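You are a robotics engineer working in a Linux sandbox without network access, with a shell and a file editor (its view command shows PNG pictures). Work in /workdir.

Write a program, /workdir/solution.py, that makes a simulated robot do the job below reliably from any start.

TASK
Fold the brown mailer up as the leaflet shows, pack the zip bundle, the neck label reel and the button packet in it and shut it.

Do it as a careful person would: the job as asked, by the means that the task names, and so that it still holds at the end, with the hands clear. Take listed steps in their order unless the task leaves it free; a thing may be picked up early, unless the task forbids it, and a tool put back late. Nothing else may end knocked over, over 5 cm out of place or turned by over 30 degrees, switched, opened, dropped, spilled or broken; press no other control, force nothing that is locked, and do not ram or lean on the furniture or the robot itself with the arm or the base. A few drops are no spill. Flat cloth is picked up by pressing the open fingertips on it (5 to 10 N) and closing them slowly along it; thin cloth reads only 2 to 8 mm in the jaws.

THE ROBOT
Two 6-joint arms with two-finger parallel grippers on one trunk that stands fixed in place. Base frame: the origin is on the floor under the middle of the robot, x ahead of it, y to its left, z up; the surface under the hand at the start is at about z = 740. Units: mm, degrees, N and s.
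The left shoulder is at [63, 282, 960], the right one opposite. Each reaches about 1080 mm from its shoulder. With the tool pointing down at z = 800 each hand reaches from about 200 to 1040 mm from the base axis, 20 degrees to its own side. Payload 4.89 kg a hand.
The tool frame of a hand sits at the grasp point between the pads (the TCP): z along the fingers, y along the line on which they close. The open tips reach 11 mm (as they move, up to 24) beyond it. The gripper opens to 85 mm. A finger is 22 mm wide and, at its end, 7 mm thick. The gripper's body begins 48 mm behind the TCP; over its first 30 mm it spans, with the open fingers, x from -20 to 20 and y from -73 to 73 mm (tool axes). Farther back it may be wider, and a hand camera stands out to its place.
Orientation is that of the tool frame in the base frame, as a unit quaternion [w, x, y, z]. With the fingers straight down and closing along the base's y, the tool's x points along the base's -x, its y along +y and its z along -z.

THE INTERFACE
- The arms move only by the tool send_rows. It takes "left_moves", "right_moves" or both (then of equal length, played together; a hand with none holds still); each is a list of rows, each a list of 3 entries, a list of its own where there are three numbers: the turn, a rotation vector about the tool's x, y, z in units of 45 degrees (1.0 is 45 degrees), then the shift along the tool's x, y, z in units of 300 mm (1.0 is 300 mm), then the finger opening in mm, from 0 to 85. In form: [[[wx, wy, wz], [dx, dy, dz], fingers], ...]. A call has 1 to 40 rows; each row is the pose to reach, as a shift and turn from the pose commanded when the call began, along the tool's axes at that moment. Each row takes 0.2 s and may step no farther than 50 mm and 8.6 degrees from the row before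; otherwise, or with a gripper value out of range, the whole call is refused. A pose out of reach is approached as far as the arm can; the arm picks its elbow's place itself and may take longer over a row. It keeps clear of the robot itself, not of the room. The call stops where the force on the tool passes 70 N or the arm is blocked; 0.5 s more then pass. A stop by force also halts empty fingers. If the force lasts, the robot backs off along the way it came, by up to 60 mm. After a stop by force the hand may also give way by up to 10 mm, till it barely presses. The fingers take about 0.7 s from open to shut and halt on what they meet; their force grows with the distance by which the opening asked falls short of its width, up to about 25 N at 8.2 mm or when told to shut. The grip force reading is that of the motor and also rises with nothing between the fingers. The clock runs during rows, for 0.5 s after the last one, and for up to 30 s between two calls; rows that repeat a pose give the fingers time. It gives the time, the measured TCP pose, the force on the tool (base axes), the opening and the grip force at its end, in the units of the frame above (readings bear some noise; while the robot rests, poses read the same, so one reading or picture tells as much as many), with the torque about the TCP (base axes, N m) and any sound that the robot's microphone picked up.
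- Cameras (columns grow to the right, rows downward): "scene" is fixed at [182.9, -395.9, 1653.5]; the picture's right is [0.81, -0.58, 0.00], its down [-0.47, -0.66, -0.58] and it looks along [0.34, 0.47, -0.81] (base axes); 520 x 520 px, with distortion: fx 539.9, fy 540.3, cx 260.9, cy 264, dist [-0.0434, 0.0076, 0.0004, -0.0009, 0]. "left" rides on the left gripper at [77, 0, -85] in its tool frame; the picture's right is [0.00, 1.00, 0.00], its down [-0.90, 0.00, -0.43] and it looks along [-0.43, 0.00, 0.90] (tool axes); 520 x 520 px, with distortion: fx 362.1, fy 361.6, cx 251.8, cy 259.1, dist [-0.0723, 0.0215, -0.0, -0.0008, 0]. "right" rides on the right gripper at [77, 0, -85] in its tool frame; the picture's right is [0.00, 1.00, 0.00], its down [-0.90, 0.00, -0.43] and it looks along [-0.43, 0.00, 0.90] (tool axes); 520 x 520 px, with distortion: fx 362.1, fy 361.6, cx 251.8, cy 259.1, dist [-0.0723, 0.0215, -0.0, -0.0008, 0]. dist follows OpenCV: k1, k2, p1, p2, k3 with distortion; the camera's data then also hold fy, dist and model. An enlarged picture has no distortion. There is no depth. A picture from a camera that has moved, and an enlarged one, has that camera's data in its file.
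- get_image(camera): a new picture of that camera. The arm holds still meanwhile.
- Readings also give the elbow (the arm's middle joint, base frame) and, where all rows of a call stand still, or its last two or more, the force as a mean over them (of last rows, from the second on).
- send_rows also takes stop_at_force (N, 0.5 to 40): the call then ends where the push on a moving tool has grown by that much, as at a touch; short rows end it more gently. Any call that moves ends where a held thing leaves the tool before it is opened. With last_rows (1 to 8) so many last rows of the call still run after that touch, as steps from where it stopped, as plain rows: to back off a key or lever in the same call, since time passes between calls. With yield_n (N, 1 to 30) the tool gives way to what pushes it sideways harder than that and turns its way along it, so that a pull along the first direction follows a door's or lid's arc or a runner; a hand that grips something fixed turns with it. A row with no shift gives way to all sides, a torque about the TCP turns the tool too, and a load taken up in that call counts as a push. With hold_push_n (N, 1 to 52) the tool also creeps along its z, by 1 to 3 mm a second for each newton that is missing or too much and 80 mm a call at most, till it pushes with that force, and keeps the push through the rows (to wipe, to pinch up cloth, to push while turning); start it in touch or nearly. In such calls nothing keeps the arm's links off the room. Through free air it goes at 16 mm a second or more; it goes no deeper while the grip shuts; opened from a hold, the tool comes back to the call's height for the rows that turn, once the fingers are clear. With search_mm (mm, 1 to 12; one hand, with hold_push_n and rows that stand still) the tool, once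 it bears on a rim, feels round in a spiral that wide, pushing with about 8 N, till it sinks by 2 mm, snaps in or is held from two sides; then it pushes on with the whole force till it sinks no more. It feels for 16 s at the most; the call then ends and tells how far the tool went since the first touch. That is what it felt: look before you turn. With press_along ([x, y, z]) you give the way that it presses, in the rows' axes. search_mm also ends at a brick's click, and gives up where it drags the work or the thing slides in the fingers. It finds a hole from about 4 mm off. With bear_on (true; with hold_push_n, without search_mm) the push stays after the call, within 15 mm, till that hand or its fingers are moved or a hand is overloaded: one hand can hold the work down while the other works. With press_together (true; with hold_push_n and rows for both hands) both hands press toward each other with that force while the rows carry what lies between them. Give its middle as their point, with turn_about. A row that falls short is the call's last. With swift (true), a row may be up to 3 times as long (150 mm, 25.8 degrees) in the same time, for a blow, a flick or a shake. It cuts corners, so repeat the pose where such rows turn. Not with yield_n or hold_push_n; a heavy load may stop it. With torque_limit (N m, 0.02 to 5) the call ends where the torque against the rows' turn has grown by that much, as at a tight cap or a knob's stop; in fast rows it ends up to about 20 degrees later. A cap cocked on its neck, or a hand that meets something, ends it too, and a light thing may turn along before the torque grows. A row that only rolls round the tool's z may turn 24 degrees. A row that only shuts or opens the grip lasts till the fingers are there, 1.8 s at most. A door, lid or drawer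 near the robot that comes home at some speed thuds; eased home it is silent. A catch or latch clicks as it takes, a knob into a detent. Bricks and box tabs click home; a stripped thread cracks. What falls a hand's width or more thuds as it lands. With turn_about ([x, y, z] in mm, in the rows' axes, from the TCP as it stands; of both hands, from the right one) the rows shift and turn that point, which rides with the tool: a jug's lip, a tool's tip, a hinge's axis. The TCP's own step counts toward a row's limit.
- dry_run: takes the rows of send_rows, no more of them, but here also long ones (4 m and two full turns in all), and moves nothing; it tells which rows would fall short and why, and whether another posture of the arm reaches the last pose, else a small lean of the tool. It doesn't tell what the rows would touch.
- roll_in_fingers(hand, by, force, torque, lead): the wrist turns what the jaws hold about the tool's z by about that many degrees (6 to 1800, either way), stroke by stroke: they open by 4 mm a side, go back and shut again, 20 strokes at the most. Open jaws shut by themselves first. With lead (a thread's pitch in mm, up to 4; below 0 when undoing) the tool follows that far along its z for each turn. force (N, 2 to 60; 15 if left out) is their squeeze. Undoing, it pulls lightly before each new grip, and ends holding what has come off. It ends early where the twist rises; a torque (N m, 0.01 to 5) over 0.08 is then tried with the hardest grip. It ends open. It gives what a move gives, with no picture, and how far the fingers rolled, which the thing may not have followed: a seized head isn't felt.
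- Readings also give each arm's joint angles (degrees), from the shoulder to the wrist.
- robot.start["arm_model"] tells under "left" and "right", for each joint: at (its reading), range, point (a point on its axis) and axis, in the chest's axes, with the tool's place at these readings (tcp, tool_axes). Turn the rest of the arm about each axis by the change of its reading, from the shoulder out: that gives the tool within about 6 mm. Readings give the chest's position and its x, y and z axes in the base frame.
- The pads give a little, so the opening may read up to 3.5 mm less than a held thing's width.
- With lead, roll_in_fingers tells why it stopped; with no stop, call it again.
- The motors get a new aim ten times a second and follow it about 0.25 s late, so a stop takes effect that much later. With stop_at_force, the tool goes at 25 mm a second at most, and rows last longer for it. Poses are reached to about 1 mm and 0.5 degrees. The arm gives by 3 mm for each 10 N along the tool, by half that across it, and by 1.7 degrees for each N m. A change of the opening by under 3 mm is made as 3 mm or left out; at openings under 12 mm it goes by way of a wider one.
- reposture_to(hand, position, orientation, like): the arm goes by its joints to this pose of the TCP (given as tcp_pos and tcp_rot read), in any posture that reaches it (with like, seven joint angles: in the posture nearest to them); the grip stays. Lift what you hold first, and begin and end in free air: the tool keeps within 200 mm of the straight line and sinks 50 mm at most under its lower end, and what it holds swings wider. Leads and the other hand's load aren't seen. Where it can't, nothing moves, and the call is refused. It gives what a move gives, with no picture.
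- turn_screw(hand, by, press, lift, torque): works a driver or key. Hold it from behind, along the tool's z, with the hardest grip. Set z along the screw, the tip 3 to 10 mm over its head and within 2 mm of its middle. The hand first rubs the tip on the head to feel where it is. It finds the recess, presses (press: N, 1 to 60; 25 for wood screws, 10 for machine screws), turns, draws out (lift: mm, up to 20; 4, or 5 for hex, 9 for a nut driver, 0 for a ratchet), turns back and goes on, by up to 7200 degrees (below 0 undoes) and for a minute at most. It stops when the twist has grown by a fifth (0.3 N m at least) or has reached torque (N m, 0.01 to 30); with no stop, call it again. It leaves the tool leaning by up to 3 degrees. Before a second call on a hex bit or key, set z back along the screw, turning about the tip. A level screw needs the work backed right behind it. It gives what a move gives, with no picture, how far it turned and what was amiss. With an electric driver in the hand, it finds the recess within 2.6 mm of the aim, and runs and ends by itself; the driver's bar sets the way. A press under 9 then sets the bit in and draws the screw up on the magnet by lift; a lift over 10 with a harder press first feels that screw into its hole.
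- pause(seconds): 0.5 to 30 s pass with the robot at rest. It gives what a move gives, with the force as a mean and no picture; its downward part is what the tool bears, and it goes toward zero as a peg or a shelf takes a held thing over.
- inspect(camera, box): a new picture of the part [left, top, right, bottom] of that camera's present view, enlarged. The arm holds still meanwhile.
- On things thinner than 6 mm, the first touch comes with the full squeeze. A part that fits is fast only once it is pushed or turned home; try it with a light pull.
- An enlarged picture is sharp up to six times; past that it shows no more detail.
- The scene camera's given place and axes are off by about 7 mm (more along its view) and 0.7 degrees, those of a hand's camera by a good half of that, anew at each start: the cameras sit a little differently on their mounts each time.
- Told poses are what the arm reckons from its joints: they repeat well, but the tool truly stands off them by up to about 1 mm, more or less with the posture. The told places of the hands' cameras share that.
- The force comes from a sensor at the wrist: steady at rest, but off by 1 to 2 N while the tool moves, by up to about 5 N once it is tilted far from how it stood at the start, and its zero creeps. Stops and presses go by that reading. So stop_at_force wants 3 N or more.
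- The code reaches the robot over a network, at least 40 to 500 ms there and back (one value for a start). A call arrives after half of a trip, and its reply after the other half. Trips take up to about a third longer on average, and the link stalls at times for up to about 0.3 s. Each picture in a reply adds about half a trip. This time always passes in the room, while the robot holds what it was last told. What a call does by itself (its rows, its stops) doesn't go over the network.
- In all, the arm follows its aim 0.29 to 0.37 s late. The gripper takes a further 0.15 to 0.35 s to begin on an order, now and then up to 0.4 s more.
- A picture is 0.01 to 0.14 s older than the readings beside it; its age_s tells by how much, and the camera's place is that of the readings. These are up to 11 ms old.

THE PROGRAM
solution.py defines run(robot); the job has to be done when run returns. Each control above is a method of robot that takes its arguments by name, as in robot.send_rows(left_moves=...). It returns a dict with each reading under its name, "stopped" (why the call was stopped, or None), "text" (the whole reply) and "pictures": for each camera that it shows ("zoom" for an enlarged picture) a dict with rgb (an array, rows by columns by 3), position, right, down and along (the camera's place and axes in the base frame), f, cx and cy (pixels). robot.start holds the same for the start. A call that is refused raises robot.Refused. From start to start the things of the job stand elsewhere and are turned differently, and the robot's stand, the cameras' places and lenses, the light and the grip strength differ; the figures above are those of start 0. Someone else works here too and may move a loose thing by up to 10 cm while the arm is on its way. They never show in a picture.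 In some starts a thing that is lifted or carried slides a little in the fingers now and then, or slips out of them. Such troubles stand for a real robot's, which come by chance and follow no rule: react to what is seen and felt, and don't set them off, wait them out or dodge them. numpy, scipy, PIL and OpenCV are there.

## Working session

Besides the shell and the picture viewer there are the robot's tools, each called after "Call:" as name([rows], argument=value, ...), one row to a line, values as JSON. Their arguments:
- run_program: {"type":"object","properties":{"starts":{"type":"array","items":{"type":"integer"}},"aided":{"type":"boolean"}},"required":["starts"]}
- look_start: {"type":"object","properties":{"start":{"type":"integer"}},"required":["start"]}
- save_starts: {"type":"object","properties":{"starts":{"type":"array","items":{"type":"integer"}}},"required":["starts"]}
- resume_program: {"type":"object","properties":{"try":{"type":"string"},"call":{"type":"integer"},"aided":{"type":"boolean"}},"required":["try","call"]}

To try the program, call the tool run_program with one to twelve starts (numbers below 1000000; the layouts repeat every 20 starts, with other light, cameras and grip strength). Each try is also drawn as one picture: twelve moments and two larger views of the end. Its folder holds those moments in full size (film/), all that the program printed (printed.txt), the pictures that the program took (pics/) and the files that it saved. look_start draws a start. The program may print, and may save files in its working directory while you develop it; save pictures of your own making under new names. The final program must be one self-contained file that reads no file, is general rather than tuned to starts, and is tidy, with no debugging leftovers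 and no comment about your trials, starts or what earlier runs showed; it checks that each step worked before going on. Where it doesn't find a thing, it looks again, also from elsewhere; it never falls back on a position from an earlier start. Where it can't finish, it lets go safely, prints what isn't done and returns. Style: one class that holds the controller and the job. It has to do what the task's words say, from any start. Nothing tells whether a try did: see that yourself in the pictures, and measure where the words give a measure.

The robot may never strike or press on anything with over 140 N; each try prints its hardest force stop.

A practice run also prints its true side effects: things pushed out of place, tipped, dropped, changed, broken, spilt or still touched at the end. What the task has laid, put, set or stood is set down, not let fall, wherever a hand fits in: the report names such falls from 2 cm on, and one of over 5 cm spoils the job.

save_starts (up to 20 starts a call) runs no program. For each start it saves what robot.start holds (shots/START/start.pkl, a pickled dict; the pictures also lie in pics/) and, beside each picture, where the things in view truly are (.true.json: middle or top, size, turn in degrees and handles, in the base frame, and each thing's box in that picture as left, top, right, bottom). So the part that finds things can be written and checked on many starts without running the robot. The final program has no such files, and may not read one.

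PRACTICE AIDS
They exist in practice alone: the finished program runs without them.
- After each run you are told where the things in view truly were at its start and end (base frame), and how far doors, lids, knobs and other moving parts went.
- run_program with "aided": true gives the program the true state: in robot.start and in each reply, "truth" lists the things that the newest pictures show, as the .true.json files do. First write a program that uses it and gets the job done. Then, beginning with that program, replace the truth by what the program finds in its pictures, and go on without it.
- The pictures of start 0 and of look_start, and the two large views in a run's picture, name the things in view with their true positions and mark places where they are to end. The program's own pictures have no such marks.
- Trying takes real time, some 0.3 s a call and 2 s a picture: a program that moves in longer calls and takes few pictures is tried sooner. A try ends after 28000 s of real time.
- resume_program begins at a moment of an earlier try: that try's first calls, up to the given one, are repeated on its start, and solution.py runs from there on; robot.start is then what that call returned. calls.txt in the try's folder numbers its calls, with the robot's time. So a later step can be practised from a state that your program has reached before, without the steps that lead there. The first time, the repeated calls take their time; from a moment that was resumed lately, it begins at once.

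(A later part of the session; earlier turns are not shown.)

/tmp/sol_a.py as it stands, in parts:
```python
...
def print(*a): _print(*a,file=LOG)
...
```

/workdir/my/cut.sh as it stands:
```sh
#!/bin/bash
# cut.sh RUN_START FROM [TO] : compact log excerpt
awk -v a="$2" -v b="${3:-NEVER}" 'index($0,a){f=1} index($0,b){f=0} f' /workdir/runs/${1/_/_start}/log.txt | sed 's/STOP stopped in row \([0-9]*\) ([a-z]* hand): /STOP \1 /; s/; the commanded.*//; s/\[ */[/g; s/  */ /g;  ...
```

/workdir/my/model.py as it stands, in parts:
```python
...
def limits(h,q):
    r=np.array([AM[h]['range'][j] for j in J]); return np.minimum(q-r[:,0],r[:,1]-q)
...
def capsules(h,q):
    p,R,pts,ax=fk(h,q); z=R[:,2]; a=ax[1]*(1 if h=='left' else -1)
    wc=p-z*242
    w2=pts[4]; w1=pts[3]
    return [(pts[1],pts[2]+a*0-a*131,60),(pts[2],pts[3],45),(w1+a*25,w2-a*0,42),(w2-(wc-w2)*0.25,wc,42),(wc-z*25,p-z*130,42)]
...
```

```bash
cd /workdir; my/cut.sh 031_46 "== pack" | cut -c1-250 | head -60; cat my/model.py | head -120
```

```text
== pack zip bundle t=434 call 201 edge 350.0
 #202 pick:640 |l p[5 390 170] e[1.3 -0.2 -0.5] F[-0 1 0] o85.1 c[-0.8 0.2] z1 h0 b=89 lT=88 rfe=90 rbe=90 rO=90 rT=90 rI=89
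GOODS {'zip': (array([498.6, 391.6]), 0, array([1.6, 2.6]))}
 #204 pick:651 |l p[-46 391 56] e[1 -0.7 -0.7] F[-0 -0 -0] o47.2 c[-0.8 0.2] z1 h0 lfe=90 lO=90 lT=88 rfe=90 rbe=90 rO=90 rT=90 rI=89
 #205 pick:652 |l p[-46 391 27] e[1.3 -0.8 -1.2] F[0 0 0] o47.2 c[-0.8 0.2] z1 h0 lfe=90 lO=90 lT=88 rfe=90 rbe=90 rO=90 rT=90 rI=89
 #206 pick:654 |l p[-46 391 28] e[1.2 -0.8 -1.1] F[-1 1 2] o27.1 c[-0.8 0.2] z1 h0 lfe=90 lO=90 lT=88 rfe=90 rbe=90 rO=90 rT=90 rI=89
 #207 pick:657 |l p[-46 391 56] e[1 -0.8 -1.1] F[-0 1 -1] o27.1 c[-0.8 0.2] z1 h0 lfe=90 lO=90 lT=88 rfe=90 rbe=90 rO=90 rT=90 rI=89
 #208 pack:739 |l p[-20 230 56] e[0.8 -0.2 -1 ] F[-1 1 -0] o27.1 c[-0.8 0.2] z1 h0 f=90 b=89 lfe=90 lbe=90 lO=90 lT=88 lI=91
 #209 stand_back:297 |r p[16 -140 320] e[0.8 0.2 -0.3] F[-0 -1 -0] o85.1 c[-0.8 0.2] z1 h0 f=90 b=89 lfe=90 lbe=90 lO=90 lT=88 lI=91
LOOK #210 pack zip bundle [493.9 -0.5 -0.1] f=90 b=89 lfe=90 lbe=90 lW=2 lO=90 lT=90 rfe=90 rbe=90 rO=89 rT=90 (172 0.98) ERR [-0.1 -0.5 -0.1] 
 #211 pack:742 |r p[17 -250 320] e[-0.3 -0.5 0.1] F[-1 -1 0] o85.1 c[0.1 0.5] z1 h0 f=90 b=89 lfe=90 lbe=90 lO=90 lT=88 lI=91
 #212 pack:745 |l p[-20 39 146] e[0.3 -0.6 0.4] F[0 1 -1] o27.1 c[0.1 0.5] z1 h0 f=90 b=89 lfe=90 lbe=90 lO=90 lT=88 lI=91 rT=90
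 #213 pack:747 |l p[-19 39 108] e[0.9 -0.6 0.5] F[-1 1 0] o27.1 c[0.1 0.5] z1 h0 f=90 b=89 lfe=90 lbe=90 lO=90 lT=88 lI=91 rT=90
 #214 pack:748 |l p[-19 40 88] e[1 -0.5 25.2] F[-0 0 -0] o27.1 c[0.1 0.5] z1 h0 f=90 b=89 lfe=90 lbe=90 lO=90 lT=88 lI=91 rT=90 rI=89 STOP touch
 #215 pack:749 |l p[-19 40 146] e[0.8 -0.3 1 ] F[0 0 -0] o27.1 c[0.1 0.5] z1 h0 f=90 b=89 lfe=90 lbe=90 lO=90 lT=88 lI=91 rT=90
Setback: the zip bundle met something on its way in
 #216 put_aside:683 |l p[-42 390 40] e[1.1 -0.3 -0.6] F[-0 0 0] o27.1 c[0.1 0.5] z1 h0 lfe=90 lbe=90 lO=90 lT=88 lI=91 rO=90 rT=90
 #217 put_aside:685 |l p[-42 390 28] e[1.2 -0.6 -0 ] F[-1 0 3] o27.1 c[0.1 0.5] z1 h0 lfe=90 lbe=90 lO=90 lT=88 lI=91 rO=90 rT=90
 #218 put_aside:687 |l p[-42 390 27] e[1.2 -0.5 -0.9] F[-0 0 0] o43.2 c[0.1 0.5] z1 h0 lfe=90 lbe=90 lO=90 lT=88 lI=91 rO=90 rT=90
 #219 put_aside:688 |l p[-43 390 157] e[0.6 0 -1 ] F[-0 1 -0] o43.2 c[0.1 0.5] z1 h0 lfe=90 lO=90 lT=88 rbe=90 rO=90 rT=90 rI=89
 #220 let_go:311 |l p[-43 390 157] e[0 -0.1 0.1] F[0 1 -0] o65.3 c[0.1 0.5] z1 h0 lfe=90 lO=90 lT=88 rbe=90 rO=90 rT=90 rI=89
 #221 let_go:312 |l p[-66 391 248] e[0.5 -0.1 0.5] F[0 1 -1] o65.3 c[0.1 0.5] z1 h0 lfe=90 lT=88 rfe=90 rbe=90 rO=90 rT=90 rI=89
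 #222 stand_back:297 |l p[15 140 319] e[0.2 0.1 -1 ] F[-0 1 -0] o85.1 |r p[16 -140 320] e[0.3 -0.3 -0.3] F[-0 -1 -0] o85.1 c[0.1 0.5] z1 h0 lbe=90 lO=90 lT=88 lI=91 rO=90 rT=90 rI=89
 #223 stand_back:297 |l p[15 140 321] e[-0.2 -0.2 0.9] F[-0 1 -1] o85.1 |r p[16 -140 320] e[0.3 -0.4 -0.2] F[-0 -1 -1] o85.1 c[0.1 0.5] z1 h0 lO=90 lT=88 lI=91 rbe=90 rO=90 rT=90 rI=89
LOOK #225 pack zip bundle [494.3 -0.5 -0.2] f=90 b=89 Lid=2 lfe=90 lbe=90 lW=2 lO=90 lT=90 rfe=90 rbe=90 rO=89 rT=90 (327 0.98) ERR [0.3 -0.5 -0.2] 
GOODS {}
 #226 pick:640 |l p[5 391 170] e[-0 0.5 0 ] F[0 0 0] o85.1 c[-0.3 0.5] z1 h0 b=89 lT=88 rfe=90 rbe=90 rO=90 rT=90 rI=89
GOODS {'zip': (array([448.1, 391.1]), 0, array([1.1, 1.1]))}
 #228 pick:640 |l p[-47 391 170] e[0.1 -0.2 -0.2] F[0 1 0] o85.1 c[-0.3 0.5] z1 h0 b=89 lT=88 rfe=90 rbe=90 rO=90 rT=90 rI=89
GOODS {'zip': (array([449.8, 392 ]), 0, array([2.8, 2 ]))}
 #230 pick:651 |l p[-93 393 60] e[1.7 0.8 3.6] F[-1 0 0] o47.2 c[-0.3 0.5] z1 h0 lfe=90 lO=90 lT=88 rfe=90 rbe=90 rO=90 rT=90 rI=89
 #231 pick:652 |l p[-93 392 56] e[1.3 -0.2 27.8] F[-0 0 0] o47.2 c[-0.3 0.5] z1 h0 lfe=90 lO=90 lT=88 rfe=90 rbe=90 rO=90 rT=90 rI=89
 #232 pick:654 |l p[-93 392 56] e[1.4 -0.2 27.7] F[0 -0 0] o21.1 c[-0.3 0.5] z1 h0 lfe=90 lO=90 lT=88 rfe=90 rbe=90 rO=90 rT=90 rI=89
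Setback: the left hand fell short of its pose
 #233 let_go:311 |l p[-93 392 56] e[-0 0.1 0 ] F[-0 -0 0] o43.2 c[-0.3 0.5] z1 h0 lfe=90 lO=90 lT=88 rfe=90 rbe=90 rO=90 rT=90 rI=89
 #234 let_go:312 |l p[-116 392 148] e[-0.3 0.1 -0.4] F[0 1 0] o43.2 c[-0.3 0.5] z1 h0 f=90 b=89 rfe=90 rbe=90 rO=90 rT=90 rI=89
 #235 stand_back:297 |l p[16 140 320] e[1.1 -0.1 -0.2] F[0 0 -0] o85.1 |r p[15 -140 320] e[-0.3 -0.2 -0.1] F[-0 -1 -0] o85.1 c[-0.3 0.5] z1 h0 lbe=90 lO=90 lT=88 lI=91 rO=90 rT=90 rI=89
 #236 stand_back:297 |l p[14 140 320] e[-0.2 0 -0.1] F[0 1 -0] o85.1 |r p[16 -140 320] e[0.1 -0.1 -0.2] F[-0 -1 -0] o85.1 c[-0.3 0.5] z1 h0 lO=90 lT=88 lI=91 rbe=90 rO=90 rT=90 rI=89
LOOK #238 pack zip bundle [494.4 -0.2 -0.1] f=90 b=89 Lid=2 lfe=90 lbe=90 lW=2 lO=89 lT=90 rfe=90 rbe=90 rO=88 rT=90 (321 0.98) ERR [0.4 -0.2 -0.1] 
GOODS {}
 #239 pick:640 |l p[-46 392 170] e[-0.3 0.4 0.1] F[-0 0 1] o85.1 c[-0.4 0.2] z1 h0 b=89 lT=88 rfe=90 rbe=90 rO=90 rT=90 rI=89
GOODS {'zip': (array([449.2, 391.7]), -1, array([2.2, 1.7]))}
 #241 pick:651 |l p[-94 393 61] e[1.6 0.8 4.2] F[0 1 0] o47.2 c[-0.4 0.2] z1 h0 lfe=90 lO=90 lT=88 rfe=90 rbe=90 rO=90 rT=90 rI=89
 #242 pick:652 |l p[-93 393 56] e[1.9 0.9 27.9] F[-0 0 0] o47.2 c[-0.4 0.2] z1 h0 lfe=90 lO=90 lT=88 rfe=90 rbe=90 rO=90 rT=90 rI=89
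 #243 pick:654 |l p[-93 393 57] e[1.8 0.9 28 ] F[-0 0 1] o21.1 c[-0.4 0.2] z1 h0 lfe=90 lO=90 lT=88 rfe=90 rbe=90 rO=90 rT=90 rI=89
Setback: the left hand fell short of its pose
 #244 let_go:311 |l p[-93 393 57] e[0.1 0.1 0 ] F[-0 0 1] o43.2 c[-0.4 0.2] z1 h0 lfe=90 lO=90 lT=88 rfe=90 rbe=90 rO=90 rT=90 rI=89
 #245 let_go:312 |l p[-116 393 148] e[-0.6 -0 -0.1] F[-0 1 -1] o43.2 c[-0.4 0.2] z1 h0 f=90 b=89 rfe=90 rbe=90 rO=90 rT=90 rI=89
 #246 stand_back:297 |l p[13 140 321] e[-1.5 0.1 1 ] F[-0 1 0] o85.1 |r p[15 -140 320] e[-0.2 -0.1 0 ] F[0 -1 0] o85.1 c[-0.4 0.2] z1 h0 lO=90 lT=88 lI=91 rbe=90 rO=90 rT=90 rI=89
 #247 stand_back:297 |l p[15 140 320] e[0.2 0.2 0 ] F[-0 1 0] o85.1 |r p[15 -140 320] e[-0.1 0.4 0 ] F[0 -0 0] o85.1 c[-0.4 0.2] z1 h0 lO=90 lT=88 lI=91 rbe=90 rO=90 rT=90 rI=89
LOOK #249 pack zip bundle [494.2 -0.6 -0.4] f=90 b=89 lfe=90 lbe=90 lW=2 lO=89 lT=90 rfe=90 rbe=90 rO=89 rT=90 (305 0.98) ERR [0.2 -0.6 -0.4] 
GOODS {}
 #250 pick:640 |l p[-47 391 169] e[0.6 -0.5 -0.7] F[0 0 -0] o85.1 c[-0.2 0.6] z1 h0 b=89 lT=88 rfe=90 rbe=90 rO=90 rT=90 rI=89
GOODS {'zip': (array([450 , 391.2]), -1, array([3 , 1.2]))}
 #252 pick:651 |l p[-93 391 60] e[3 -0.7 2.9] F[1 1 -0] o47.2 c[-0.2 0.6] z1 h0 lfe=90 lO=90 lT=88 rfe=90 rbe=90 rO=90 rT=90 rI=89
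 #253 pick:652 |l p[-93 391 55] e[2.9 -1 26.8] F[0 0 0] o47.2 c[-0.2 0.6] z1 h0 lfe=90 lO=90 lT=88 rfe=90 rbe=90 rO=90 rT=90 rI=89
 #254 pick:654 |l p[-93 391 55] e[2.9 -1 26.8] F[0 0 0] o21.1 c[-0.2 0.6] z1 h0 lfe=90 lO=90 lT=88 rfe=90 rbe=90 rO=90 rT=90 rI=89
Setback: the left hand fell short of its pose
 #255 let_go:311 |l p[-93 391 55] e[0 0 0] F[0 0 0] o43.2 c[-0.2 0.6] z1 h0 lfe=90 lO=90 lT=88 rfe=90 rbe=90 rO=90 rT=90 rI=89
 #256 let_go:312 |l p[-117 392 147] e[-1 0.5 0.1] F[-0 0 -1] o43.2 c[-0.2 0.6] z1 h0 f=90 b=89 rfe=90 rbe=90 rO=90 rT=90 rI=89
# offline geometry: arms, gripper, box panels, mock robot
import numpy as np, pickle, cv2
from scipy.spatial.transform import Rotation as Rot
def rot(axis,deg):
    a=np.array(axis,float); return Rot.from_rotvec(a/np.linalg.norm(a)*np.radians(deg)).as_matrix()
START=pickle.load(open('/workdir/shots/1/start.pkl','rb'))
AM=START['arm_model']; CH=np.array([0,0,960.]); J=[0,1,3,4,5,6]
def fk(h,q):
    m=AM[h]; R=np.eye(3); t=np.zeros(3); pts=[]; ax=[]
    for k,j in enumerate(J):
        p=R@np.array(m['point'][j])+t; a=R@np.array(m['axis'][j]); pts.append(p+CH); ax.append(a)
        Rj=rot(a,q[k]-m['at'][j]); R=Rj@R; t=Rj@(t-p)+p
    return R@np.array(m['tcp'])+t+CH, R@np.array(m['tool_axes']).T, np.array(pts), np.array(ax)
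def ik(h,p,R,q):
    q=np.array(q,float)
    for it in range(60):
        p0,R0,pts,ax=fk(h,q); e=np.r_[p-p0,200*Rot.from_matrix(R@R0.T).as_rotvec()]
        if np.linalg.norm(e)<0.05: break
        Jm=np.r_[np.cross(ax,p0-pts).T,200*ax.T]
        d=np.degrees(np.linalg.solve(Jm.T@Jm+4*np.eye(6),Jm.T@e)); q+=d*min(1,15/np.abs(d).max())
    return q,np.linalg.norm(e)
def limits(h,q):
    r=np.array([AM[h]['range'][j] for j in J]); return np.minimum(q-r[:,0],r[:,1]-q)
def tipz(g): return 23.8-(56.75-np.sqrt(57**2-(g/2-5.3)**2))
def gboxes(g):
    t=tipz(g); B={}
    for s,n in ((1,'+'),(-1,'-')):
        y=lambda a,b:tuple(sorted((s*a,s*b)))
        B['pad'+n]=((-11,11),y(g/2,g/2+4.8),(t-37,t))
        B['fin'+n]=((-11,11),y(g/2+4.8,g/2+13),(t-40,t-6.5))
        B['fin2'+n]=((-14,14),y(g/2+4,g/2+24),(t-52,t-43))
        w=np.interp(g,[0,40,85],[46,59,75])
        B['link'+n]=((-14,14),y(g/2+8,(g/2+24+w)/2),(t-62,t-52))
        B['knu'+n]=((-17.5,17.5),y(g/4,w),(23.8-78,min(t-62,23.8-62)))
        B['knu2'+n]=((-17.5,17.5),y(0,np.interp(g,[0,40,85],[62,68,75])),(23.8-100,23.8-78))
    B['body']=((-20,20),(-45,45),(23.8-120,23.8-95))
    B['cyl']=((-35,35),(-35,35),(23.8-175,23.8-120))
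    B['plug']=((-55,-30),(-15,15),(23.8-145,23.8-108))
    B['cam']=((20,98),(-15,15),(23.8-140,23.8-108))
    return B
def boxpts(b,step=5):
    ax=[np.linspace(lo,hi,max(2,int((hi-lo)/step)+1)) for lo,hi in b]
    G=np.stack(np.meshgrid(*ax,indexing='ij'),-1); m=np.zeros(G.shape[:3],bool)
    m[[0,-1]]=m[:,[0,-1]]=m[:,:,[0,-1]]=True
    return G[m]
_c={}
def gpts(g,step=5):
    k=(round(g),step)
    if k not in _c: _c[k]={n:boxpts(b,step) for n,b in gboxes(k[0]).items()}
    return _c[k]
def capsules(h,q):
    p,R,pts,ax=fk(h,q); z=R[:,2]; a=ax[1]*(1 if h=='left' else -1)
    wc=p-z*242
    w2=pts[4]; w1=pts[3]
    return [(pts[1],pts[2]+a*0-a*131,60),(pts[2],pts[3],45),(w1+a*25,w2-a*0,42),(w2-(wc-w2)*0.25,wc,42),(wc-z*25,p-z*130,42)]
def segdist(P,a,b):
    d=b-a; f=np.clip((P-a)@d/(d@d),0,1); return np.linalg.norm(P-a-f[:,None]*d,axis=1)
def armgap(S):
    # S: {h:(q,g)}
    out=(1e9,'')
    G={};C={};F={}
    for h,(q,g) in S.items():
        p,R,_,_=fk(h,q); F[h]=(p,R,g); G[h]=np.vstack(list(gpts(g,12).values()))@R.T+p; C[h]=capsules(h,q)
    for h,o in (('left','right'),('right','left')):
        for i,(a,b,r) in enumerate(C[h]):
            d=segdist(G[o],a,b).min()-r
            if d<out[0]: out=(d,f'{h[0]}cap{i}-grip')
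            for j,(a2,b2,r2) in enumerate(C[o]):
                d=segdist(np.linspace(a2,b2,12),a,b).min()-r-r2
                if d<out[0]: out=(d,f'{h[0]}cap{i}-cap{j}')
    p,R,g=F['left']; L=(G['right']-p)@R
    for n,b in gboxes(g).items():
        b=np.array(b); d=np.linalg.norm(np.maximum(0,np.maximum(b[:,0]-L,L-b[:,1])),axis=1).min()
        if d<out[0]: out=(d,'l'+n+'-grip')
    return out
# ---- box: polygons in flat (u,v) coordinates, hinge (point, outward direction), parent
def mir(P): return P+[(u,-v) for u,v in P[::-1]]
PAN={'floor':(None,None,None,mir([(-54,93),(54,93)])),
 'front':('floor',(-54,0),(-1,0),mir([(-54,90),(-125,90)])),
 'back':('floor',(54,0),(1,0),mir([(54,90),(125,90)])),
 'lid':('back',(125,0),(1,0),mir([(125,82),(229.6,82)])),
 'tuck':('lid',(229.6,0),(1,0),mir([(229.6,78),(276,78),(290,72),(296,58)]))}
for s,n in ((1,'l'),(-1,'r')):
    f=lambda P:[(u,s*v) for u,v in P]
    ear=[(57,90),(123,90),(121.5,115),(107,140),(57,140)]
    PAN[n+'fe']=('front',(0,90*s),(0,s),f([(-u,v) for u,v in ear]))
    PAN[n+'be']=('back',(0,90*s),(0,s),f(ear))
    PAN[n+'wing']=('lid',(0,82*s),(0,s),f([(127,82),(223,82),(202,145),(172,145),(150,125),(135,102)]))
    PAN[n+'o']=('floor',(0,93.3*s),(0,s),f([(-56,93.3),(56,93.3),(56,164.2),(-56,164.2)]))
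    PAN[n+'t']=(n+'o',(0,164.2*s),(0,s),f([(-54,164.2),(54,164.2),(54,171.2),(-54,171.2)]))
    PAN[n+'i']=(n+'t',(0,171.2*s),(0,s),f([(-52,171.2),(52,171.2),(49,240),(-49,240)]))
def frames(A):
    F={'floor':(np.eye(3),np.array([0,0,1.4]))}
    for n,(par,hp,d,P) in PAN.items():
        if par is None: continue
        R0,t0=F[par]; a=A.get(n,A.get(n[0]+'t',0) if n[1:]=='i' else 0)
        Rj=rot(np.cross([*d,0],[0,0,1]),a); hp=np.array([*hp,0.])
        F[n]=(R0@Rj,R0@(hp-Rj@hp)+t0)
    return F
def polydist(Q,P):
    P=np.array(P,float); E=np.roll(P,-1,0)-P; d=np.full(len(Q),1e9); sg=[]
    for a,e in zip(P,E):
        f=np.clip((Q-a)@e/(e@e),0,1); d=np.minimum(d,np.linalg.norm(Q-a-f[:,None]*e,axis=1)); sg.append(e[0]*(Q-a)[:,1]-e[1]*(Q-a)[:,0])
    sg=np.array(sg); d[(sg>=0).all(0)|(sg<=0).all(0)]=0
    return d
def clear(p,R,g,A,lim=12,step=3):
    # pose in the mailer frame (z from the table); returns {panel:(gap,part)}
    out={}; F=frames(A); G=gpts(g,step); names=[n for n,x in G.items() for _ in x]; W=np.vstack(list(G.values()))@R.T+p
    i=W[:,2].argmin()
    if W[i,2]<lim: out['table']=(round(W[i,2],1),names[i])
    for n,(Rn,t) in F.items():
        L=(W-t)@Rn; m=np.nonzero(np.abs(L[:,2])<lim+2)[0]
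        if not len(m): continue
        d=np.hypot(polydist(L[m,:2],PAN[n][3]),L[m,2])-1.4; i=d.argmin()
        if d[i]<lim: out[n]=(round(d[i],1),names[m[i]])
    return out
def fmt(c): return ' '.join(f'{k}:{v[0]:.0f}{v[1]}' for k,v in c.items())
def draw(items,fn='/workdir/my/m.png',sz=330,views=((0,0),(90,0),(0,90)),scale=0.85,centre=(0,0,90)):
    # items: list of (A,[(p,R,g)..],label); views: azimuth, elevation
    rows=[]
```

```bash
cd /workdir; for s in 45 49 36; do echo "--- $s"; my/cut.sh 031_$s "== close_side 1" "== close_side -1" | grep -E "close_side:105|latch_wall" | cut -c1-230; done
```

```text
--- 45
 #107 close_side:1053 |l p[-12 81 85] e[-0 0.4 1 ] F[1 1 4] o41.2 c[-0.9 -0.9] z1 h-0 b=87 lfe=90 lbe=89 lO=89 lT=84 lI=15
 #108 close_side:1053 |l p[-12 79 78] e[0.2 0.2 1 ] F[-1 1 4] o41.2 c[-0.9 -0.9] z1 h-0 f=82 b=87 lfe=91 lbe=89 lO=89 lT=85 lI=30
 #109 close_side:1053 |l p[-12 78 70] e[0.1 -0.1 1.6] F[-0 -0 3] o37.6 c[-0.9 -0.9] z1 h-0 f=82 b=87 lfe=91 lbe=89 lO=89 lT=86 lI=46
 #110 close_side:1053 |l p[-12 78 58] e[-0.3 -0.7 0.7] F[-0 -1 2] o33.6 c[-0.9 -0.9] z1 h-0 f=82 b=87 lfe=90 lbe=89 lO=89 lT=86 lI=62
 #111 latch_wall:1000 |l p[-12 73 45] e[0.1 -0.2 1.1] F[-0 1 4] o44.1 c[-0.9 -0.9] z1 h-0 f=83 b=87 lfe=90 lbe=89 lO=89 lT=86 lI=60
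 #112 latch_wall:1002 |l p[-11 74 34] e[0.7 0.5 5 ] F[-1 4 13] o44.5 c[-0.9 -0.9] z1 h-0 f=83 b=87 lfe=94 lbe=90 lO=90 lT=87 lI=64
 #113 latch_wall:1002 |l p[-12 78 32] e[0.4 0.3 1.7] F[0 3 5] o33.2 c[-0.9 -0.9] z1 h-0 f=83 b=87 lfe=93 lbe=93 lO=90 lT=88 lI=73
 #114 latch_wall:1002 |l p[-12 81 33] e[0.3 -1.2 1.1] F[1 -2 4] o24.9 c[-0.9 -0.9] z1 h-0 f=83 b=87 lfe=90 lbe=90 lO=90 lT=83 lI=84
 #115 latch_wall:1002 |l p[-12 86 33] e[0.1 -0.8 1.1] F[-1 -2 5] o16.7 c[-0.9 -0.9] z1 h-0 f=83 b=87 lfe=89 lbe=89 lO=90 lT=73 lI=101
 #116 latch_wall:1002 |l p[-12 88 33] e[0.2 -1.2 1.4] F[2 -3 3] o11.2 c[-1.9 -0.9] z1 h-0 f=83 b=87 lfe=90 lbe=90 lO=90 lT=69 lI=109
 #117 latch_wall:1002 |l p[-12 89 33] e[0.1 -0.7 1.5] F[-2 -0 13] o9.1 c[-1.9 -0.9] z2 h-0 f=83 b=87 lfe=90 lbe=90 lO=90 lT=70 lI=110
 #118 latch_wall:1004 |l p[-12 90 33] e[-0.2 -0.6 1.6] F[-0 0 0] o26.0 c[-0.9 -0.9] z2 h-0 f=83 b=87 lfe=90 lbe=90 lO=90 lT=72 lI=107
 #119 latch_wall:1005 |l p[-12 90 116] e[-0.4 -0.1 -0 ] F[0 -0 0] o26.0 c[-0.9 0.1] z2 h-0 b=87 lfe=90 lbe=90 lO=90 lT=73 lI=106
 #120 latch_wall:1006 |l p[-12 90 116] e[-0.5 -0.1 0.2] F[0 -0 -0] o0.0 c[-0.9 0.1] z2 h-0 b=87 lfe=90 lbe=90 lO=90 lT=73 lI=106
 #121 latch_wall:1007 |l p[-12 90 106] e[-0.1 -0.1 0.4] F[0 0 1] o0.0 c[-0.9 0.1] z2 h-0 b=87 lfe=90 lbe=90 lO=90 lT=73 lI=106
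 #122 latch_wall:1009 |l p[-12 89 98] e[0.1 -0.3 14.7] F[-1 0 2] o0.0 c[-0.9 -0.9] z2 h-0 b=87 lfe=90 lbe=90 lO=90 lT=84 lI=96 STOP touch heard: click, click
 #123 latch_wall:1009 |l p[-12 89 98] e[0.4 -0.3 14.3] F[-1 0 2] o0.0 c[-0.9 -0.9] z2 h-0 b=87 lfe=90 lbe=90 lO=90 lT=87 lI=92 STOP touch
 #124 latch_wall:1010 |l p[-12 90 143] e[0 -0.2 -0.5] F[0 -0 0] o0.0 c[-0.9 0.1] z2 h-0 b=87 lfe=90 lO=90 lT=87 lI=92
 #125 latch_wall:1011 |l p[-37 149 173] e[-0.2 -0.7 -0.2] F[-1 -0 0] o0.0 c[-0.9 0.1] z2 h-0 b=87 lfe=90 lT=87
 #126 close_side:1058 |r p[56 -98 51] e[-0.7 0.4 1.7] F[-1 0 -0] o38.0 c[-0.9 0.1] z1 h-0 b=87 lfe=90 lT=87
 #127 close_side:1059 |r p[55 -187 86] e[-1.7 0.2 1.8] F[-0 0 -0] o38.0 c[-0.9 0.1] z1 h-0 lfe=90 lO=90 lT=87 lI=92
--- 49
 #107 close_side:1053 |l p[-12 81 85] e[0.2 0.5 1.1] F[1 1 3] o42.0 c[-1 -2.4] z1 h0 b=87 lfe=90 lbe=89 lO=87 lT=84 lI=17
 #108 close_side:1053 |l p[-12 79 78] e[-0 -0.2 1.4] F[1 1 1] o41.2 c[-1 -2.4] z1 h0 b=87 lfe=94 lbe=89 lO=89 lT=82 lI=34
 #109 close_side:1053 |l p[-12 78 70] e[-0.1 -0.1 1.1] F[1 -1 2] o37.2 c[-1 -2.4] z1 h0 f=81 b=87 lfe=92 lbe=89 lO=89 lT=82 lI=52
 #110 close_side:1053 |l p[-12 78 58] e[-0.2 -0.1 0.5] F[-0 -1 1] o33.6 c[-1 -2.4] z1 h0 f=81 b=87 lfe=89 lbe=89 lO=89 lT=81 lI=68
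 #111 latch_wall:1000 |l p[-12 73 44] e[0.1 -0.2 0.6] F[0 -1 0] o44.9 c[-1 -1.4] z2 h0 f=82 b=87 lfe=89 lbe=89 lO=89 lT=80 lI=67
 #112 latch_wall:1002 |l p[-12 74 31] e[0.2 1 1.9] F[1 3 5] o43.9 c[-1 -2.4] z1 h0 f=82 b=87 lfe=94 lbe=93 lO=90 lT=80 lI=73
 #113 latch_wall:1002 |l p[-12 78 31] e[-0.1 0.2 -0.1] F[0 0 -0] o34.4 c[-1 -2.4] z2 h0 f=82 b=87 lfe=92 lbe=90 lO=90 lT=79 lI=82
 #114 latch_wall:1002 |l p[-12 82 32] e[-0.1 -0.2 0 ] F[0 -1 -1] o24.8 c[-1 -1.4] z2 h0 f=82 b=87 lfe=89 lbe=89 lO=89 lT=77 lI=92
 #115 latch_wall:1002 |l p[-12 86 32] e[-0.1 -0.4 0.1] F[0 -2 -1] o16.1 c[-1 -0.4] z2 h0 f=82 b=87 lfe=89 lbe=89 lO=90 lT=72 lI=103
 #116 latch_wall:1002 |l p[-12 90 32] e[0.2 0.2 0.1] F[-0 -1 -1] o10.3 c[-1 -1.4] z2 h0 f=82 b=87 lfe=90 lbe=90 lO=90 lT=72 lI=108 STOP 2 the held thing left the tool
 #117 latch_wall:1002 |l p[-12 90 32] e[0.2 0.2 0.1] F[-0 -1 -2] o10.3 c[-1 -1.4] z2 h0 f=82 b=87 lfe=90 lbe=90 lO=90 lT=72 lI=108
 #118 latch_wall:1002 |l p[-12 90 32] e[0.3 -0.5 0.3] F[-0 -1 -1] o9.2 c[-1 -0.4] z2 h0 f=82 b=87 lfe=90 lbe=90 lO=90 lT=72 lI=108
 #119 latch_wall:1004 |l p[-12 90 32] e[0.2 -0.2 0.1] F[0 -0 -0] o25.9 c[-1 -1.4] z2 h0 f=82 b=87 lfe=90 lbe=90 lO=90 lT=72 lI=107
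 #120 latch_wall:1005 |l p[-12 90 116] e[-0.4 -0.2 -0.1] F[0 -0 -1] o25.9 c[-1 -1.4] z2 h0 b=87 lfe=90 lbe=90 lO=90 lT=72 lI=107
 #121 latch_wall:1006 |l p[-12 90 116] e[-0.3 -0.3 -0.2] F[1 -0 -1] o0.0 c[-1 -1.4] z2 h0 b=87 lfe=90 lbe=90 lO=90 lT=72 lI=107
 #122 latch_wall:1007 |l p[-12 90 106] e[-0 -0.4 0.2] F[-0 0 -0] o0.0 c[-1 -1.4] z2 h0 b=87 lfe=90 lbe=90 lO=90 lT=72 lI=107
 #123 latch_wall:1009 |l p[-12 89 100] e[0.4 0.2 15.8] F[0 1 2] o0.0 c[-1 -1.4] z2 h0 b=87 lfe=90 lbe=90 lO=90 lT=76 lI=103 STOP touch
 #124 latch_wall:1009 |l p[-11 89 99] e[0.6 -0.2 15.3] F[-1 0 3] o0.0 c[-1 -1.4] z2 h0 b=87 lfe=90 lbe=90 lO=90 lT=80 lI=99 STOP touch heard: click, click
 #125 latch_wall:1010 |l p[-13 90 143] e[-0.5 0.1 -0.9] F[1 -0 -1] o0.0 c[-1 -1.4] z2 h0 b=87 lfe=90 lO=90 lT=80 lI=99
 #126 latch_wall:1011 |l p[-37 150 173] e[-0.4 -0.2 -1.1] F[0 0 -1] o0.0 c[-1 -1.4] z2 h0 b=87 lfe=90 lT=80
 #127 close_side:1058 |r p[55 -100 51] e[-1.4 0.3 1.8] F[1 1 1] o37.9 c[-1 -1.4] z1 h0 b=87 lfe=90 lT=80
 #128 close_side:1059 |r p[56 -190 85] e[-1.3 -0.5 1.1] F[1 0 1] o37.9 c[-1 -1.4] z1 h0 lfe=90 lO=90 lT=80 lI=99
--- 36
 #107 close_side:1053 |l p[-12 81 85] e[-0.2 0.2 0.8] F[0 -0 2] o41.6 c[-0.8 0.5] z1 h1 b=87 lfe=90 lbe=90 lO=90 lT=75 lI=24
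 #108 close_side:1053 |l p[-12 79 79] e[-0.4 0 1.6] F[0 1 3] o41.3 c[-0.8 0.5] z2 h1 f=82 lfe=90 lbe=90 lO=90 lT=79 lI=34
 #109 close_side:1053 |l p[-12 79 69] e[-0.2 0.6 0.6] F[0 -0 2] o37.4 c[-0.8 0.5] z2 h1 f=82 lfe=90 lbe=90 lO=90 lT=82 lI=50
 #110 close_side:1053 |l p[-13 79 58] e[-0.7 0.2 0.4] F[-0 0 2] o33.6 c[-0.8 0.5] z2 h1 f=83 b=87 lfe=90 lbe=90 lO=90 lT=86 lI=62
 #111 latch_wall:1000 |l p[-13 74 44] e[-0.8 0.5 0.2] F[-0 1 2] o44.1 c[-0.8 0.5] z2 h1 f=83 b=87 lfe=90 lbe=90 lO=90 lT=87 lI=59
 #112 latch_wall:1002 |l p[-12 75 34] e[-0.1 1.6 5 ] F[-2 7 12] o45.1 c[-0.8 0.5] z1 h1 f=83 b=87 lfe=91 lbe=93 lO=90 lT=88 lI=62
 #113 latch_wall:1002 |l p[-12 79 35] e[0 0.8 3.9] F[-0 6 7] o33.6 c[-0.8 0.5] z1 h1 f=84 b=87 lfe=91 lbe=93 lO=90 lT=89 lI=71
 #114 latch_wall:1002 |l p[-12 82 33] e[-0.4 -0.4 1.1] F[-2 1 7] o25.2 c[-0.8 0.5] z2 h1 f=83 b=87 lfe=90 lbe=90 lO=90 lT=83 lI=84
 #115 latch_wall:1002 |l p[-12 87 34] e[-0.3 0.5 1.5] F[1 2 5] o16.8 c[-0.8 0.5] z1 h1 f=83 b=87 lfe=89 lbe=90 lO=90 lT=72 lI=101
 #116 latch_wall:1002 |l p[-13 90 32] e[-0.7 0.3 0.3] F[-0 1 -0] o10.5 c[-0.8 0.5] z2 h1 f=83 b=87 lfe=90 lbe=90 lO=90 lT=78 lI=102
 #117 latch_wall:1002 |l p[-13 90 32] e[-0.7 0.2 0.1] F[0 0 -1] o9.1 c[-0.8 0.5] z2 h1 f=83 b=87 lfe=90 lbe=90 lO=90 lT=79 lI=102
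 #118 latch_wall:1004 |l p[-13 90 32] e[-0.7 0.2 0.1] F[-0 0 -1] o25.9 c[-0.8 0.5] z2 h1 f=83 b=87 lfe=90 lbe=90 lO=90 lT=79 lI=101
 #119 latch_wall:1005 |l p[-12 90 116] e[-0.2 0.1 0.2] F[-0 1 0] o25.9 c[-0.8 0.5] z2 h1 b=87 lfe=90 lbe=90 lO=90 lT=79 lI=101
 #120 latch_wall:1006 |l p[-12 90 116] e[-0.3 0.1 0.4] F[-0 0 0] o0.0 c[-0.8 0.5] z2 h1 b=87 lfe=90 lbe=90 lO=90 lT=79 lI=101
 #121 latch_wall:1007 |l p[-12 90 106] e[-0.3 0.1 0.3] F[-0 0 0] o0.0 c[-0.8 0.5] z2 h1 b=87 lfe=90 lbe=90 lO=90 lT=79 lI=101
 #122 latch_wall:1009 |l p[-13 89 99] e[-0.8 0.2 15.1] F[-0 1 1] o0.0 c[-0.8 0.5] z2 h1 b=87 lfe=90 lbe=90 lO=90 lT=84 lI=96 STOP touch heard: click, click
 #123 latch_wall:1009 |l p[-13 89 98] e[-0.8 0.2 14.3] F[-0 1 2] o0.0 c[-0.8 0.5] z2 h1 b=87 lfe=90 lbe=90 lO=90 lT=90 lI=89 STOP touch
 #124 latch_wall:1010 |l p[-13 90 143] e[-0.7 -0.1 -0.3] F[-0 1 -0] o0.0 c[-0.8 0.5] z2 h1 b=87 lfe=90 lO=90 lT=90 lI=89
 #125 latch_wall:1011 |l p[-38 150 172] e[-0.6 0.5 -0.7] F[-1 0 0] o0.0 c[-0.8 0.5] z2 h1 b=87 lfe=90 lT=90
 #126 close_side:1058 |r p[56 -99 52] e[-0 -0.1 2.5] F[-0 -1 0] o38.1 c[-0.8 0.5] z1 h1 b=87 lfe=90 lT=90
 #127 close_side:1059 |r p[57 -189 86] e[1 -0.8 2.2] F[-0 -1 1] o38.1 c[-0.8 0.5] z1 h1 lfe=90 lO=90 lT=90 lI=89
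```

```bash
cd /workdir; my/cut.sh 031_41 "== close_side 1" "#145" | tail -42 | cut -c1-230
```

```text
 #103 raise_flap:976 |l p[-12 238 23] e[0 -0.1 0.3] F[-2 3 -1] o0.0 c[-0.2 -5.6] z24 h0 f=82 b=77 rO=2
 #104 raise_flap:977 |r p[57 -99 51] e[-0.9 -0.5 1.1] F[3 -1 9] o3.3 c[-0.2 -1.6] z2 h0 b=86 lfe=84 lO=10 lT=5 lI=5
 #105 raise_flap:978 |l p[-12 121 127] e[0.4 -0.2 0.5] F[-1 1 -1] o50.1 c[-0.3 -0.6] z3 h0 b=87 lfe=89 lbe=89 lO=90 lT=7 lI=6
 #106 raise_flap:981 |l p[-11 83 91] e[0.6 -0.3 0.8] F[1 -0 2] o44.4 c[-0.2 -1.6] z1 h0 f=81 b=87 lfe=89 lbe=89 lO=89 lT=72 lI=12
 #107 close_side:1053 |l p[-12 81 85] e[0.1 -0.1 0.7] F[1 0 2] o42.0 c[-0.2 -1.6] z1 h0 f=82 b=87 lfe=89 lbe=89 lO=89 lT=82 lI=18
 #108 close_side:1053 |l p[-12 79 78] e[-0.1 -0.1 1.2] F[1 1 3] o41.7 c[-0.2 -1.6] z1 h0 f=82 b=87 lfe=90 lbe=89 lO=89 lT=84 lI=30
 #109 close_side:1053 |l p[-12 78 70] e[-0.5 -0.4 0.8] F[-0 0 3] o38.1 c[-0.2 -1.6] z1 h0 f=82 b=87 lfe=89 lbe=89 lO=88 lT=86 lI=46
 #110 close_side:1053 |l p[-12 78 58] e[-0.2 -0.7 0.4] F[0 -0 2] o33.3 c[-0.2 -1.6] z1 h0 f=83 b=87 lfe=89 lbe=89 lO=89 lT=87 lI=61
INJECT no latch
 #111 f:1291 |l p[-12 99 177] e[-0.3 -0 0 ] F[1 -0 -1] o60.3 c[0.8 -1.6] z2 h0 b=87 lT=49 lI=30
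 #112 close_side:1058 |r p[58 -99 51] e[-0.5 -0.1 1.2] F[3 1 3] o38.1 c[0.8 -1.6] z1 h0 b=80 lfe=84 lT=49 lI=30
 #113 close_side:1059 |r p[57 -188 84] e[-2.3 -0.4 0.1] F[3 1 3] o38.1 c[0.8 -1.6] z1 h0 lfe=84 lT=49 lI=30
 #114 stand_back:297 |l p[14 140 319] e[0.3 -0.4 -0.7] F[-0 0 -1] o85.2 |r p[15 -140 320] e[-0.7 0 0.4] F[0 -0 0] o85.2 c[0.8 -1.6] z1 h0 b=80 lfe=84 lbe=84 lO=49 lT=49 lI=30
LOOK #116 close_side 1 [492.6 0.5 -0.5] f=83 b=81 Lid=9 tF=4 lfe=90 lbe=89 lW=-8 lO=49 lT=40 rbe=-2 rW=9 rT=3 (337 0.97) ERR [-0.4 1.5 -0.5] Lid+8 tF+5 lfe+6 lbe+6 lW-10 lT-10 rW+9
RESULT close_side 1 False
 #117 pinch:826 |r p[59 -98 51] e[-2 0.5 0.3] F[3 1 3] o40.5 c[0.4 -1.5] z1 h1 f=82 b=80 lbe=84
 #118 pinch:827 |r p[59 -98 52] e[-2.1 0.4 0.5] F[3 1 3] o3.3 c[-2.6 -1.5] z2 h-0 f=82 b=81 lbe=84
 #119 close_side:1030 |r p[57 -98 52] e[-1.4 -0.1 2.7] F[2 2 12] o3.3 c[-1.6 -1.5] z2 h1 f=82 b=87 lbe=84
 #120 stand_back:297 |l p[15 140 320] e[0 -0.1 -0.3] F[0 -0 -0] o85.2 c[-2 -1] z2 h0 f=82 b=87 lbe=84
 #122 stand_back:297 |l p[15 140 320] e[0 -0.1 -0.4] F[-0 -1 -0] o85.2 c[-1 -1] z2 h0 f=82 b=87 lbe=84
 #124 stand_back:297 |l p[15 140 320] e[0 -0.1 -0.4] F[0 -1 -0] o85.2 c[-1 -1] z2 h0 f=82 b=87 lbe=84
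LOOK #125 close_side 1 [493 0 0] f=83 b=87 Lid=9 tF=4 lfe=90 lbe=89 lW=-8 lO=49 lT=40 rbe=-2 rW=9 rT=3 (62 0.97) ERR [1 1 0] Lid+9 tF+5 lbe+6 lW-10 rW+9
Setback: the mailer was not found as it should be
 #126 let_go:311 |r p[55 -98 52] e[0 0 0] F[3 1 4] o24.9 c[-1 -1] z1 h0 f=82 b=80 lbe=84
 #127 let_go:312 |r p[57 -173 92] e[0.4 0.4 -2.6] F[3 2 3] o24.9 c[-1 -1] z1 h0 f=82 b=80 lI=30
 #128 stand_back:297 |l p[15 140 320] e[0.2 0 0.4] F[1 0 -0] o85.2 |r p[15 -141 320] e[0.1 -0.6 0 ] F[-0 -0 0] o85.2 c[-1 -1] z1 h0 b=80 lfe=84 lbe=84 lO=49 lT=49 lI=30
 #129 stand_back:297 |l p[15 140 320] e[0.2 0 0.5] F[1 0 -0] o85.2 |r p[15 -140 320] e[-0.2 -0.3 0.2] F[-0 -0 1] o85.2 c[-1 -1] z1 h0 b=80 lfe=84 lbe=84 lO=49 lT=49 lI=30
LOOK #131 close_side 1 [491.4 -0.9 -0.6] f=99 b=78 Lid=2 lfe=90 lbe=89 lW=-21 lO=49 lT=40 rfe=6 rT=3 (311 0.97) ERR [-0.6 0.1 -0.6] lfe+6 lbe+5 lW-23 lT-9 rfe+7
GOODS {}
 #132 pinch:826 |r p[63 -98 51] e[-0.8 0 0.3] F[4 1 3] o40.5 c[0.6 -0.1] z1 h1 f=82 b=80 lbe=84
 #133 pinch:827 |r p[63 -98 51] e[-1 -0 0.1] F[4 1 3] o2.7 c[-1.4 -0.1] z2 h-0 f=82 b=78 lbe=84
 #134 close_side:1030 |r p[59 -97 51] e[-0.5 -0.2 1.8] F[3 0 11] o3.3 c[0.6 0.9] z2 h1 f=82 b=86 lbe=84
 #135 stand_back:297 |l p[15 140 320] e[0 -0.1 0.5] F[1 -0 0] o85.2 c[-1 0] z2 h0 f=82 b=87 lbe=84
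LOOK #136 close_side 1 [492.4 -0.8 -0.1] f=101 b=88 lfe=90 lbe=89 lO=48 lT=39 rfe=3 rT=2 (130 0.99) ERR [0.4 -0.8 -0.1] f+19 lbe+5 rfe+4
 #137 catch_flap:990 |l p[-12 172 95] e[-0.3 0.5 0.3] F[-0 -1 -1] o82.5 c[-0.4 0.8] z2 h0 b=87 lfe=84 lbe=84 lO=49 lT=49 lI=30
 #138 catch_flap:991 |l p[-12 82 89] e[-0.5 1.5 0.5] F[0 1 -1] o46.5 c[-0.4 0.8] z2 h0 f=81 b=87 lfe=89 lbe=89 lO=89 lT=57 lI=34
 #139 close_side:1053 |l p[-12 82 85] e[0 0.9 0.6] F[0 1 0] o41.7 c[-0.4 0.8] z2 h0 f=81 b=87 lfe=89 lbe=89 lO=89 lT=66 lI=37
 #140 close_side:1053 |l p[-13 80 78] e[-0.6 0.8 1 ] F[1 0 1] o41.7 c[-0.4 0.8] z1 h0 f=81 b=87 lfe=89 lbe=89 lO=89 lT=75 lI=41
 #141 close_side:1053 |l p[-12 80 70] e[-0.4 1.1 0.7] F[0 0 2] o36.9 c[-0.4 0.8] z1 h0 f=81 b=87 lfe=90 lbe=89 lO=89 lT=79 lI=54
 #142 close_side:1053 |l p[-12 79 58] e[-0.1 0.9 1 ] F[1 1 2] o33.6 c[-0.4 0.8] z1 h0 f=82 b=87 lfe=90 lbe=89 lO=89 lT=82 lI=66
 #143 latch_wall:1000 |l p[-12 75 44] e[-0.5 1.5 0.7] F[1 1 2] o44.7 c[-0.4 0.8] z1 h0 f=82 b=87 lfe=90 lbe=89 lO=89 lT=84 lI=62
 #144 latch_wall:1002 |l p[-12 75 34] e[0.3 1.7 4.5] F[-1 5 12] o46.5 c[-0.4 0.8] z1 h0 f=82 b=87 lfe=94 lbe=92 lO=90 lT=84 lI=67
```

```bash
cd /workdir; grep -n "^231\b\|^ *231" runs/031_start46/calls.txt | cut -c1-600; ls runs/031_start46 | head -30; sed -n 120,200p my/model.py
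```

```text
231:231 482.3 s send_rows
calls.txt
film
film.png
log.txt
looks.pkl
pics
printed.txt
solution.py
state_006.pkl
state_029.pkl
state_051.pkl
state_083.pkl
state_094.pkl
state_148.pkl
state_201.pkl
    rows=[]
    for az,el in views:
        row=[]
        V=np.array([[0,-1,0],[0,0,-1],[1,0,0.]])@rot([0,1,0],-el)@rot([0,0,1],-az)
        for A,H,lab in items:
            im=np.full((sz,sz,3),255,np.uint8); pr=lambda X:np.int32(((X-np.array(centre))@V.T)[:,:2]*scale+sz/2)
            for n,(Rn,t) in frames(A).items():
                cv2.polylines(im,[pr(np.c_[np.array(PAN[n][3]),np.zeros(len(PAN[n][3]))]@Rn.T+t)],True,(30,90,160),1,cv2.LINE_AA)
            for k,(p,R,g) in enumerate(H):
                for b in gboxes(g).values():
                    C=np.array([[x,y,z] for x in b[0] for y in b[1] for z in b[2]])@R.T+p
                    cv2.polylines(im,[cv2.convexHull(pr(C))],True,((200,0,0),(0,140,0))[k%2],1,cv2.LINE_AA)
            cv2.putText(im,lab,(3,12),0,0.42,(0,0,0),1); row.append(im)
        rows.append(np.hstack(row))
    cv2.imwrite(fn,np.vstack(rows))
class Mock:
    class Refused(Exception): pass
    def __init__(s,start=1,verbose=True):
        import json,copy
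        st=pickle.load(open(f'/workdir/shots/{start}/start.pkl','rb')); s.st=st
        s.truth=[t for c in ('left','right','scene') for t in json.load(open(f'/workdir/shots/{start}/pics/000_{c}.true.json'))['things']]
        s.q={h:np.array(st[h+'_joint angles'])[J] for h in ('left','right')}; s.g={h:85. for h in s.q}; s.t=0; s.n=0
        s.P={h:fk(h,s.q[h])[:2] for h in s.q}
        s.start={**st,**s.reply()}; s.tag=''; s.worst={}
    def reply(s,stopped=None):
        r={'time':s.t,'stopped':stopped,'text':'','truth':s.truth,'pictures':{}}
        for h in s.q:
            p,R=s.P[h]; q=Rot.from_matrix(R).as_quat()
            r.update({h+'_tcp_pos':list(p),h+'_tcp_rot':[q[3],*q[:3]],h+'_force':[0,0,0],h+'_moment':[0,0,0],h+'_opening':s.g[h],h+'_grip_force':0,h+'_joint angles':list(np.insert(s.q[h],2,0))})
        return r
    def note(s,kind,val,txt):
        k=(s.tag,kind)
        if k not in s.worst or val<s.worst[k][0]: s.worst[k]=(val,f'call {s.n} {txt}')
    def send_rows(s,left_moves=None,right_moves=None,**kw):
        s.n+=1; M={h:m for h,m in (('left',left_moves),('right',right_moves)) if m is not None}; P0=dict(s.P)
        n=len(next(iter(M.values()))); assert 1<=n<=40 and all(len(m)==n for m in M.values())
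        for i in range(n):
            dt=0.2
            for h,m in M.items():
                w,d,g=m[i]; p=P0[h][0]+P0[h][1]@np.array(d)*300; R=P0[h][1]@Rot.from_rotvec(np.array(w)*np.pi/4).as_matrix()
                step=np.linalg.norm(p-s.P[h][0]); assert step<=50.01 and 0<=g<=85
                rv=np.degrees(Rot.from_matrix(s.P[h][1].T@R).as_rotvec()); assert np.linalg.norm(rv)<=8.61 or (np.linalg.norm(rv[:2])<0.01 and abs(rv[2])<=24),rv
                if 'stop_at_force' in kw: dt=max(dt,step/25)
                q,e=ik(h,p,R,s.q[h]); l=limits(h,q)
                s.note('jstep',-np.abs(q-s.q[h]).max(),h); s.note('ik',-e,h); s.note('lim',l.min(),f'{h} j{l.argmin()}')
                s.note('sing',abs(np.sin(np.radians(q[4]))),h)
                s.note('low',min(min(a[2],b[2])-r for a,b,r in capsules(h,q)[2:])-740,h)
                s.note('wall',620-max(max(a[1],b[1])+r for a,b,r in capsules(h,q)),h)
                s.note('chest',min(min(a[0],b[0])-r for a,b,r in capsules(h,q)[2:])-150,h)
                s.q[h]=q; s.P[h]=(p,R); s.g[h]=g
            s.t+=dt
            d,w=armgap({h:(s.q[h],s.g[h]) for h in s.q}); s.note('gap',d,w)
        s.t+=0.9
        return s.reply('stopped: the force changed' if 'stop_at_force' in kw else None)
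    def pause(s,seconds): s.n+=1; s.t+=seconds+0.3; return s.reply()
    def get_image(s,camera): s.n+=1; s.t+=0.4; return {'pictures':{camera:s.st['pictures'][camera]},'truth':s.truth}
    def inspect(s,camera,box): s.n+=1; s.t+=0.4; return {'pictures':{'zoom':s.st['pictures'][camera]},'truth':s.truth}
    def report(s):
        th={'jstep':-20,'ik':-0.5,'lim':10,'sing':0.3,'low':30,'chest':40,'gap':40,'wall':40}
        for (tag,k),(v,t) in s.worst.items():
            if v<th[k]: print(f'{tag:14s}{k:6s}{v:7.1f} {t}')
        print('time',round(s.t),'calls',s.n)
```

```bash
cd /workdir; cat > /tmp/a.py <<'E'
import sys; sys.path.insert(0,'/workdir/my'); import model,numpy as np
np.set_printoptions(suppress=True,precision=1,linewidth=200)
g={}; exec(open('/workdir/src/p0.py').read(),g)
print([model.AM['left']['range'][j] for j in model.J],[model.AM['left']['at'][j] for j in model.J])
q=[model.AM['left']['at'][j] for j in model.J]
for z in (900,830,800,796,767):
    R=g['pointing'](-(g['Z']*g['cos'](17)-g['U']*g['sin'](17)),-g['U'])
    q,e=model.ik('left',np.array([401,392,z]),R,q); print(z,q,e,model.limits('left',q))
    for c in model.capsules('left',q): print('   ',c[0],c[1],c[2])
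E
python3 /tmp/a.py
```

```text
[[-170.0, 170.0], [-95.0, 112.0], [2.0, 164.0], [-66.0, 273.0], [-170.0, 170.0], [-175.0, 175.0]] [-6.32, 19.17, 83.19, 102.46, 90.0, -6.31]
900 [-23.6 -22.7 151.9 144.8  83.3 -22.7] 1.3426283559031717e-05 [146.4  72.3  12.1 128.2  86.7 152.3]
    [115.4 293.6 960. ] [ -34.7  227.9 1352.1] 60
    [ -87.2  347.9 1352.1] [ 191.1  469.7 1104.4] 45
    [ 181.1  492.6 1104.4] [ 242.   353.4 1104.4] 42
    [ 219.9  343.8 1097.7] [ 330.2  392.  1131.4] 42
    [ 322.9  392.  1155.3] [ 363.   392.  1024.3] 42
830 [-23.6  -5.3 158.1 168.5  83.3 -22.7] 0.004531800342236335 [146.4  89.7   5.9 104.5  86.7 152.3]
    [115.4 293.6 960. ] [  79.7  278.  1383.2] 60
    [  27.1  398.  1383.2] [ 191.1  469.7 1034.4] 45
    [ 181.1  492.6 1034.4] [ 242.   353.4 1034.4] 42
    [ 219.9  343.8 1027.7] [ 330.2  392.  1061.4] 42
    [ 322.9  392.  1085.3] [363.  392.  954.3] 42
800 [-23.6   5.3 159.8 180.7  83.3 -22.7] 0.03480034361571095 [146.4 100.3   4.2  92.3  86.7 152.3]
    [115.4 293.6 960. ] [ 151.1  309.2 1383.2] 60
    [  98.6  429.3 1383.2] [ 191.1  469.7 1004.4] 45
    [ 181.1  492.6 1004.4] [ 242.   353.4 1004.4] 42
    [219.9 343.7 997.6] [ 330.2  392.  1031.4] 42
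    [ 322.9  392.  1055.3] [363.  392.  924.3] 42
796 [-23.6   6.8 160.  182.4  83.3 -22.7] 7.637748713827554e-06 [146.4 101.8   4.   90.6  86.7 152.3]
    [115.4 293.6 960. ] [ 161.3  313.7 1382. ] 60
    [ 108.8  433.7 1382. ] [ 191.1  469.7 1000.4] 45
    [ 181.1  492.6 1000.4] [ 242.   353.4 1000.4] 42
    [219.9 343.8 993.7] [ 330.2  392.  1027.4] 42
    [ 322.9  392.  1051.3] [363.  392.  920.3] 42
767 [-23.6  18.3 160.7 194.7  83.3 -22.7] 0.013366659074626247 [146.4  93.7   3.3  78.3  86.7 152.3]
    [115.4 293.6 960. ] [ 237.9  347.2 1363.4] 60
    [ 185.3  467.2 1363.4] [191.1 469.7 971.4] 45
    [181.1 492.6 971.4] [242.  353.4 971.4] 42
    [219.9 343.7 964.7] [330.2 392.  998.4] 42
    [ 322.9  392.  1022.3] [363.  392.  891.3] 42
```

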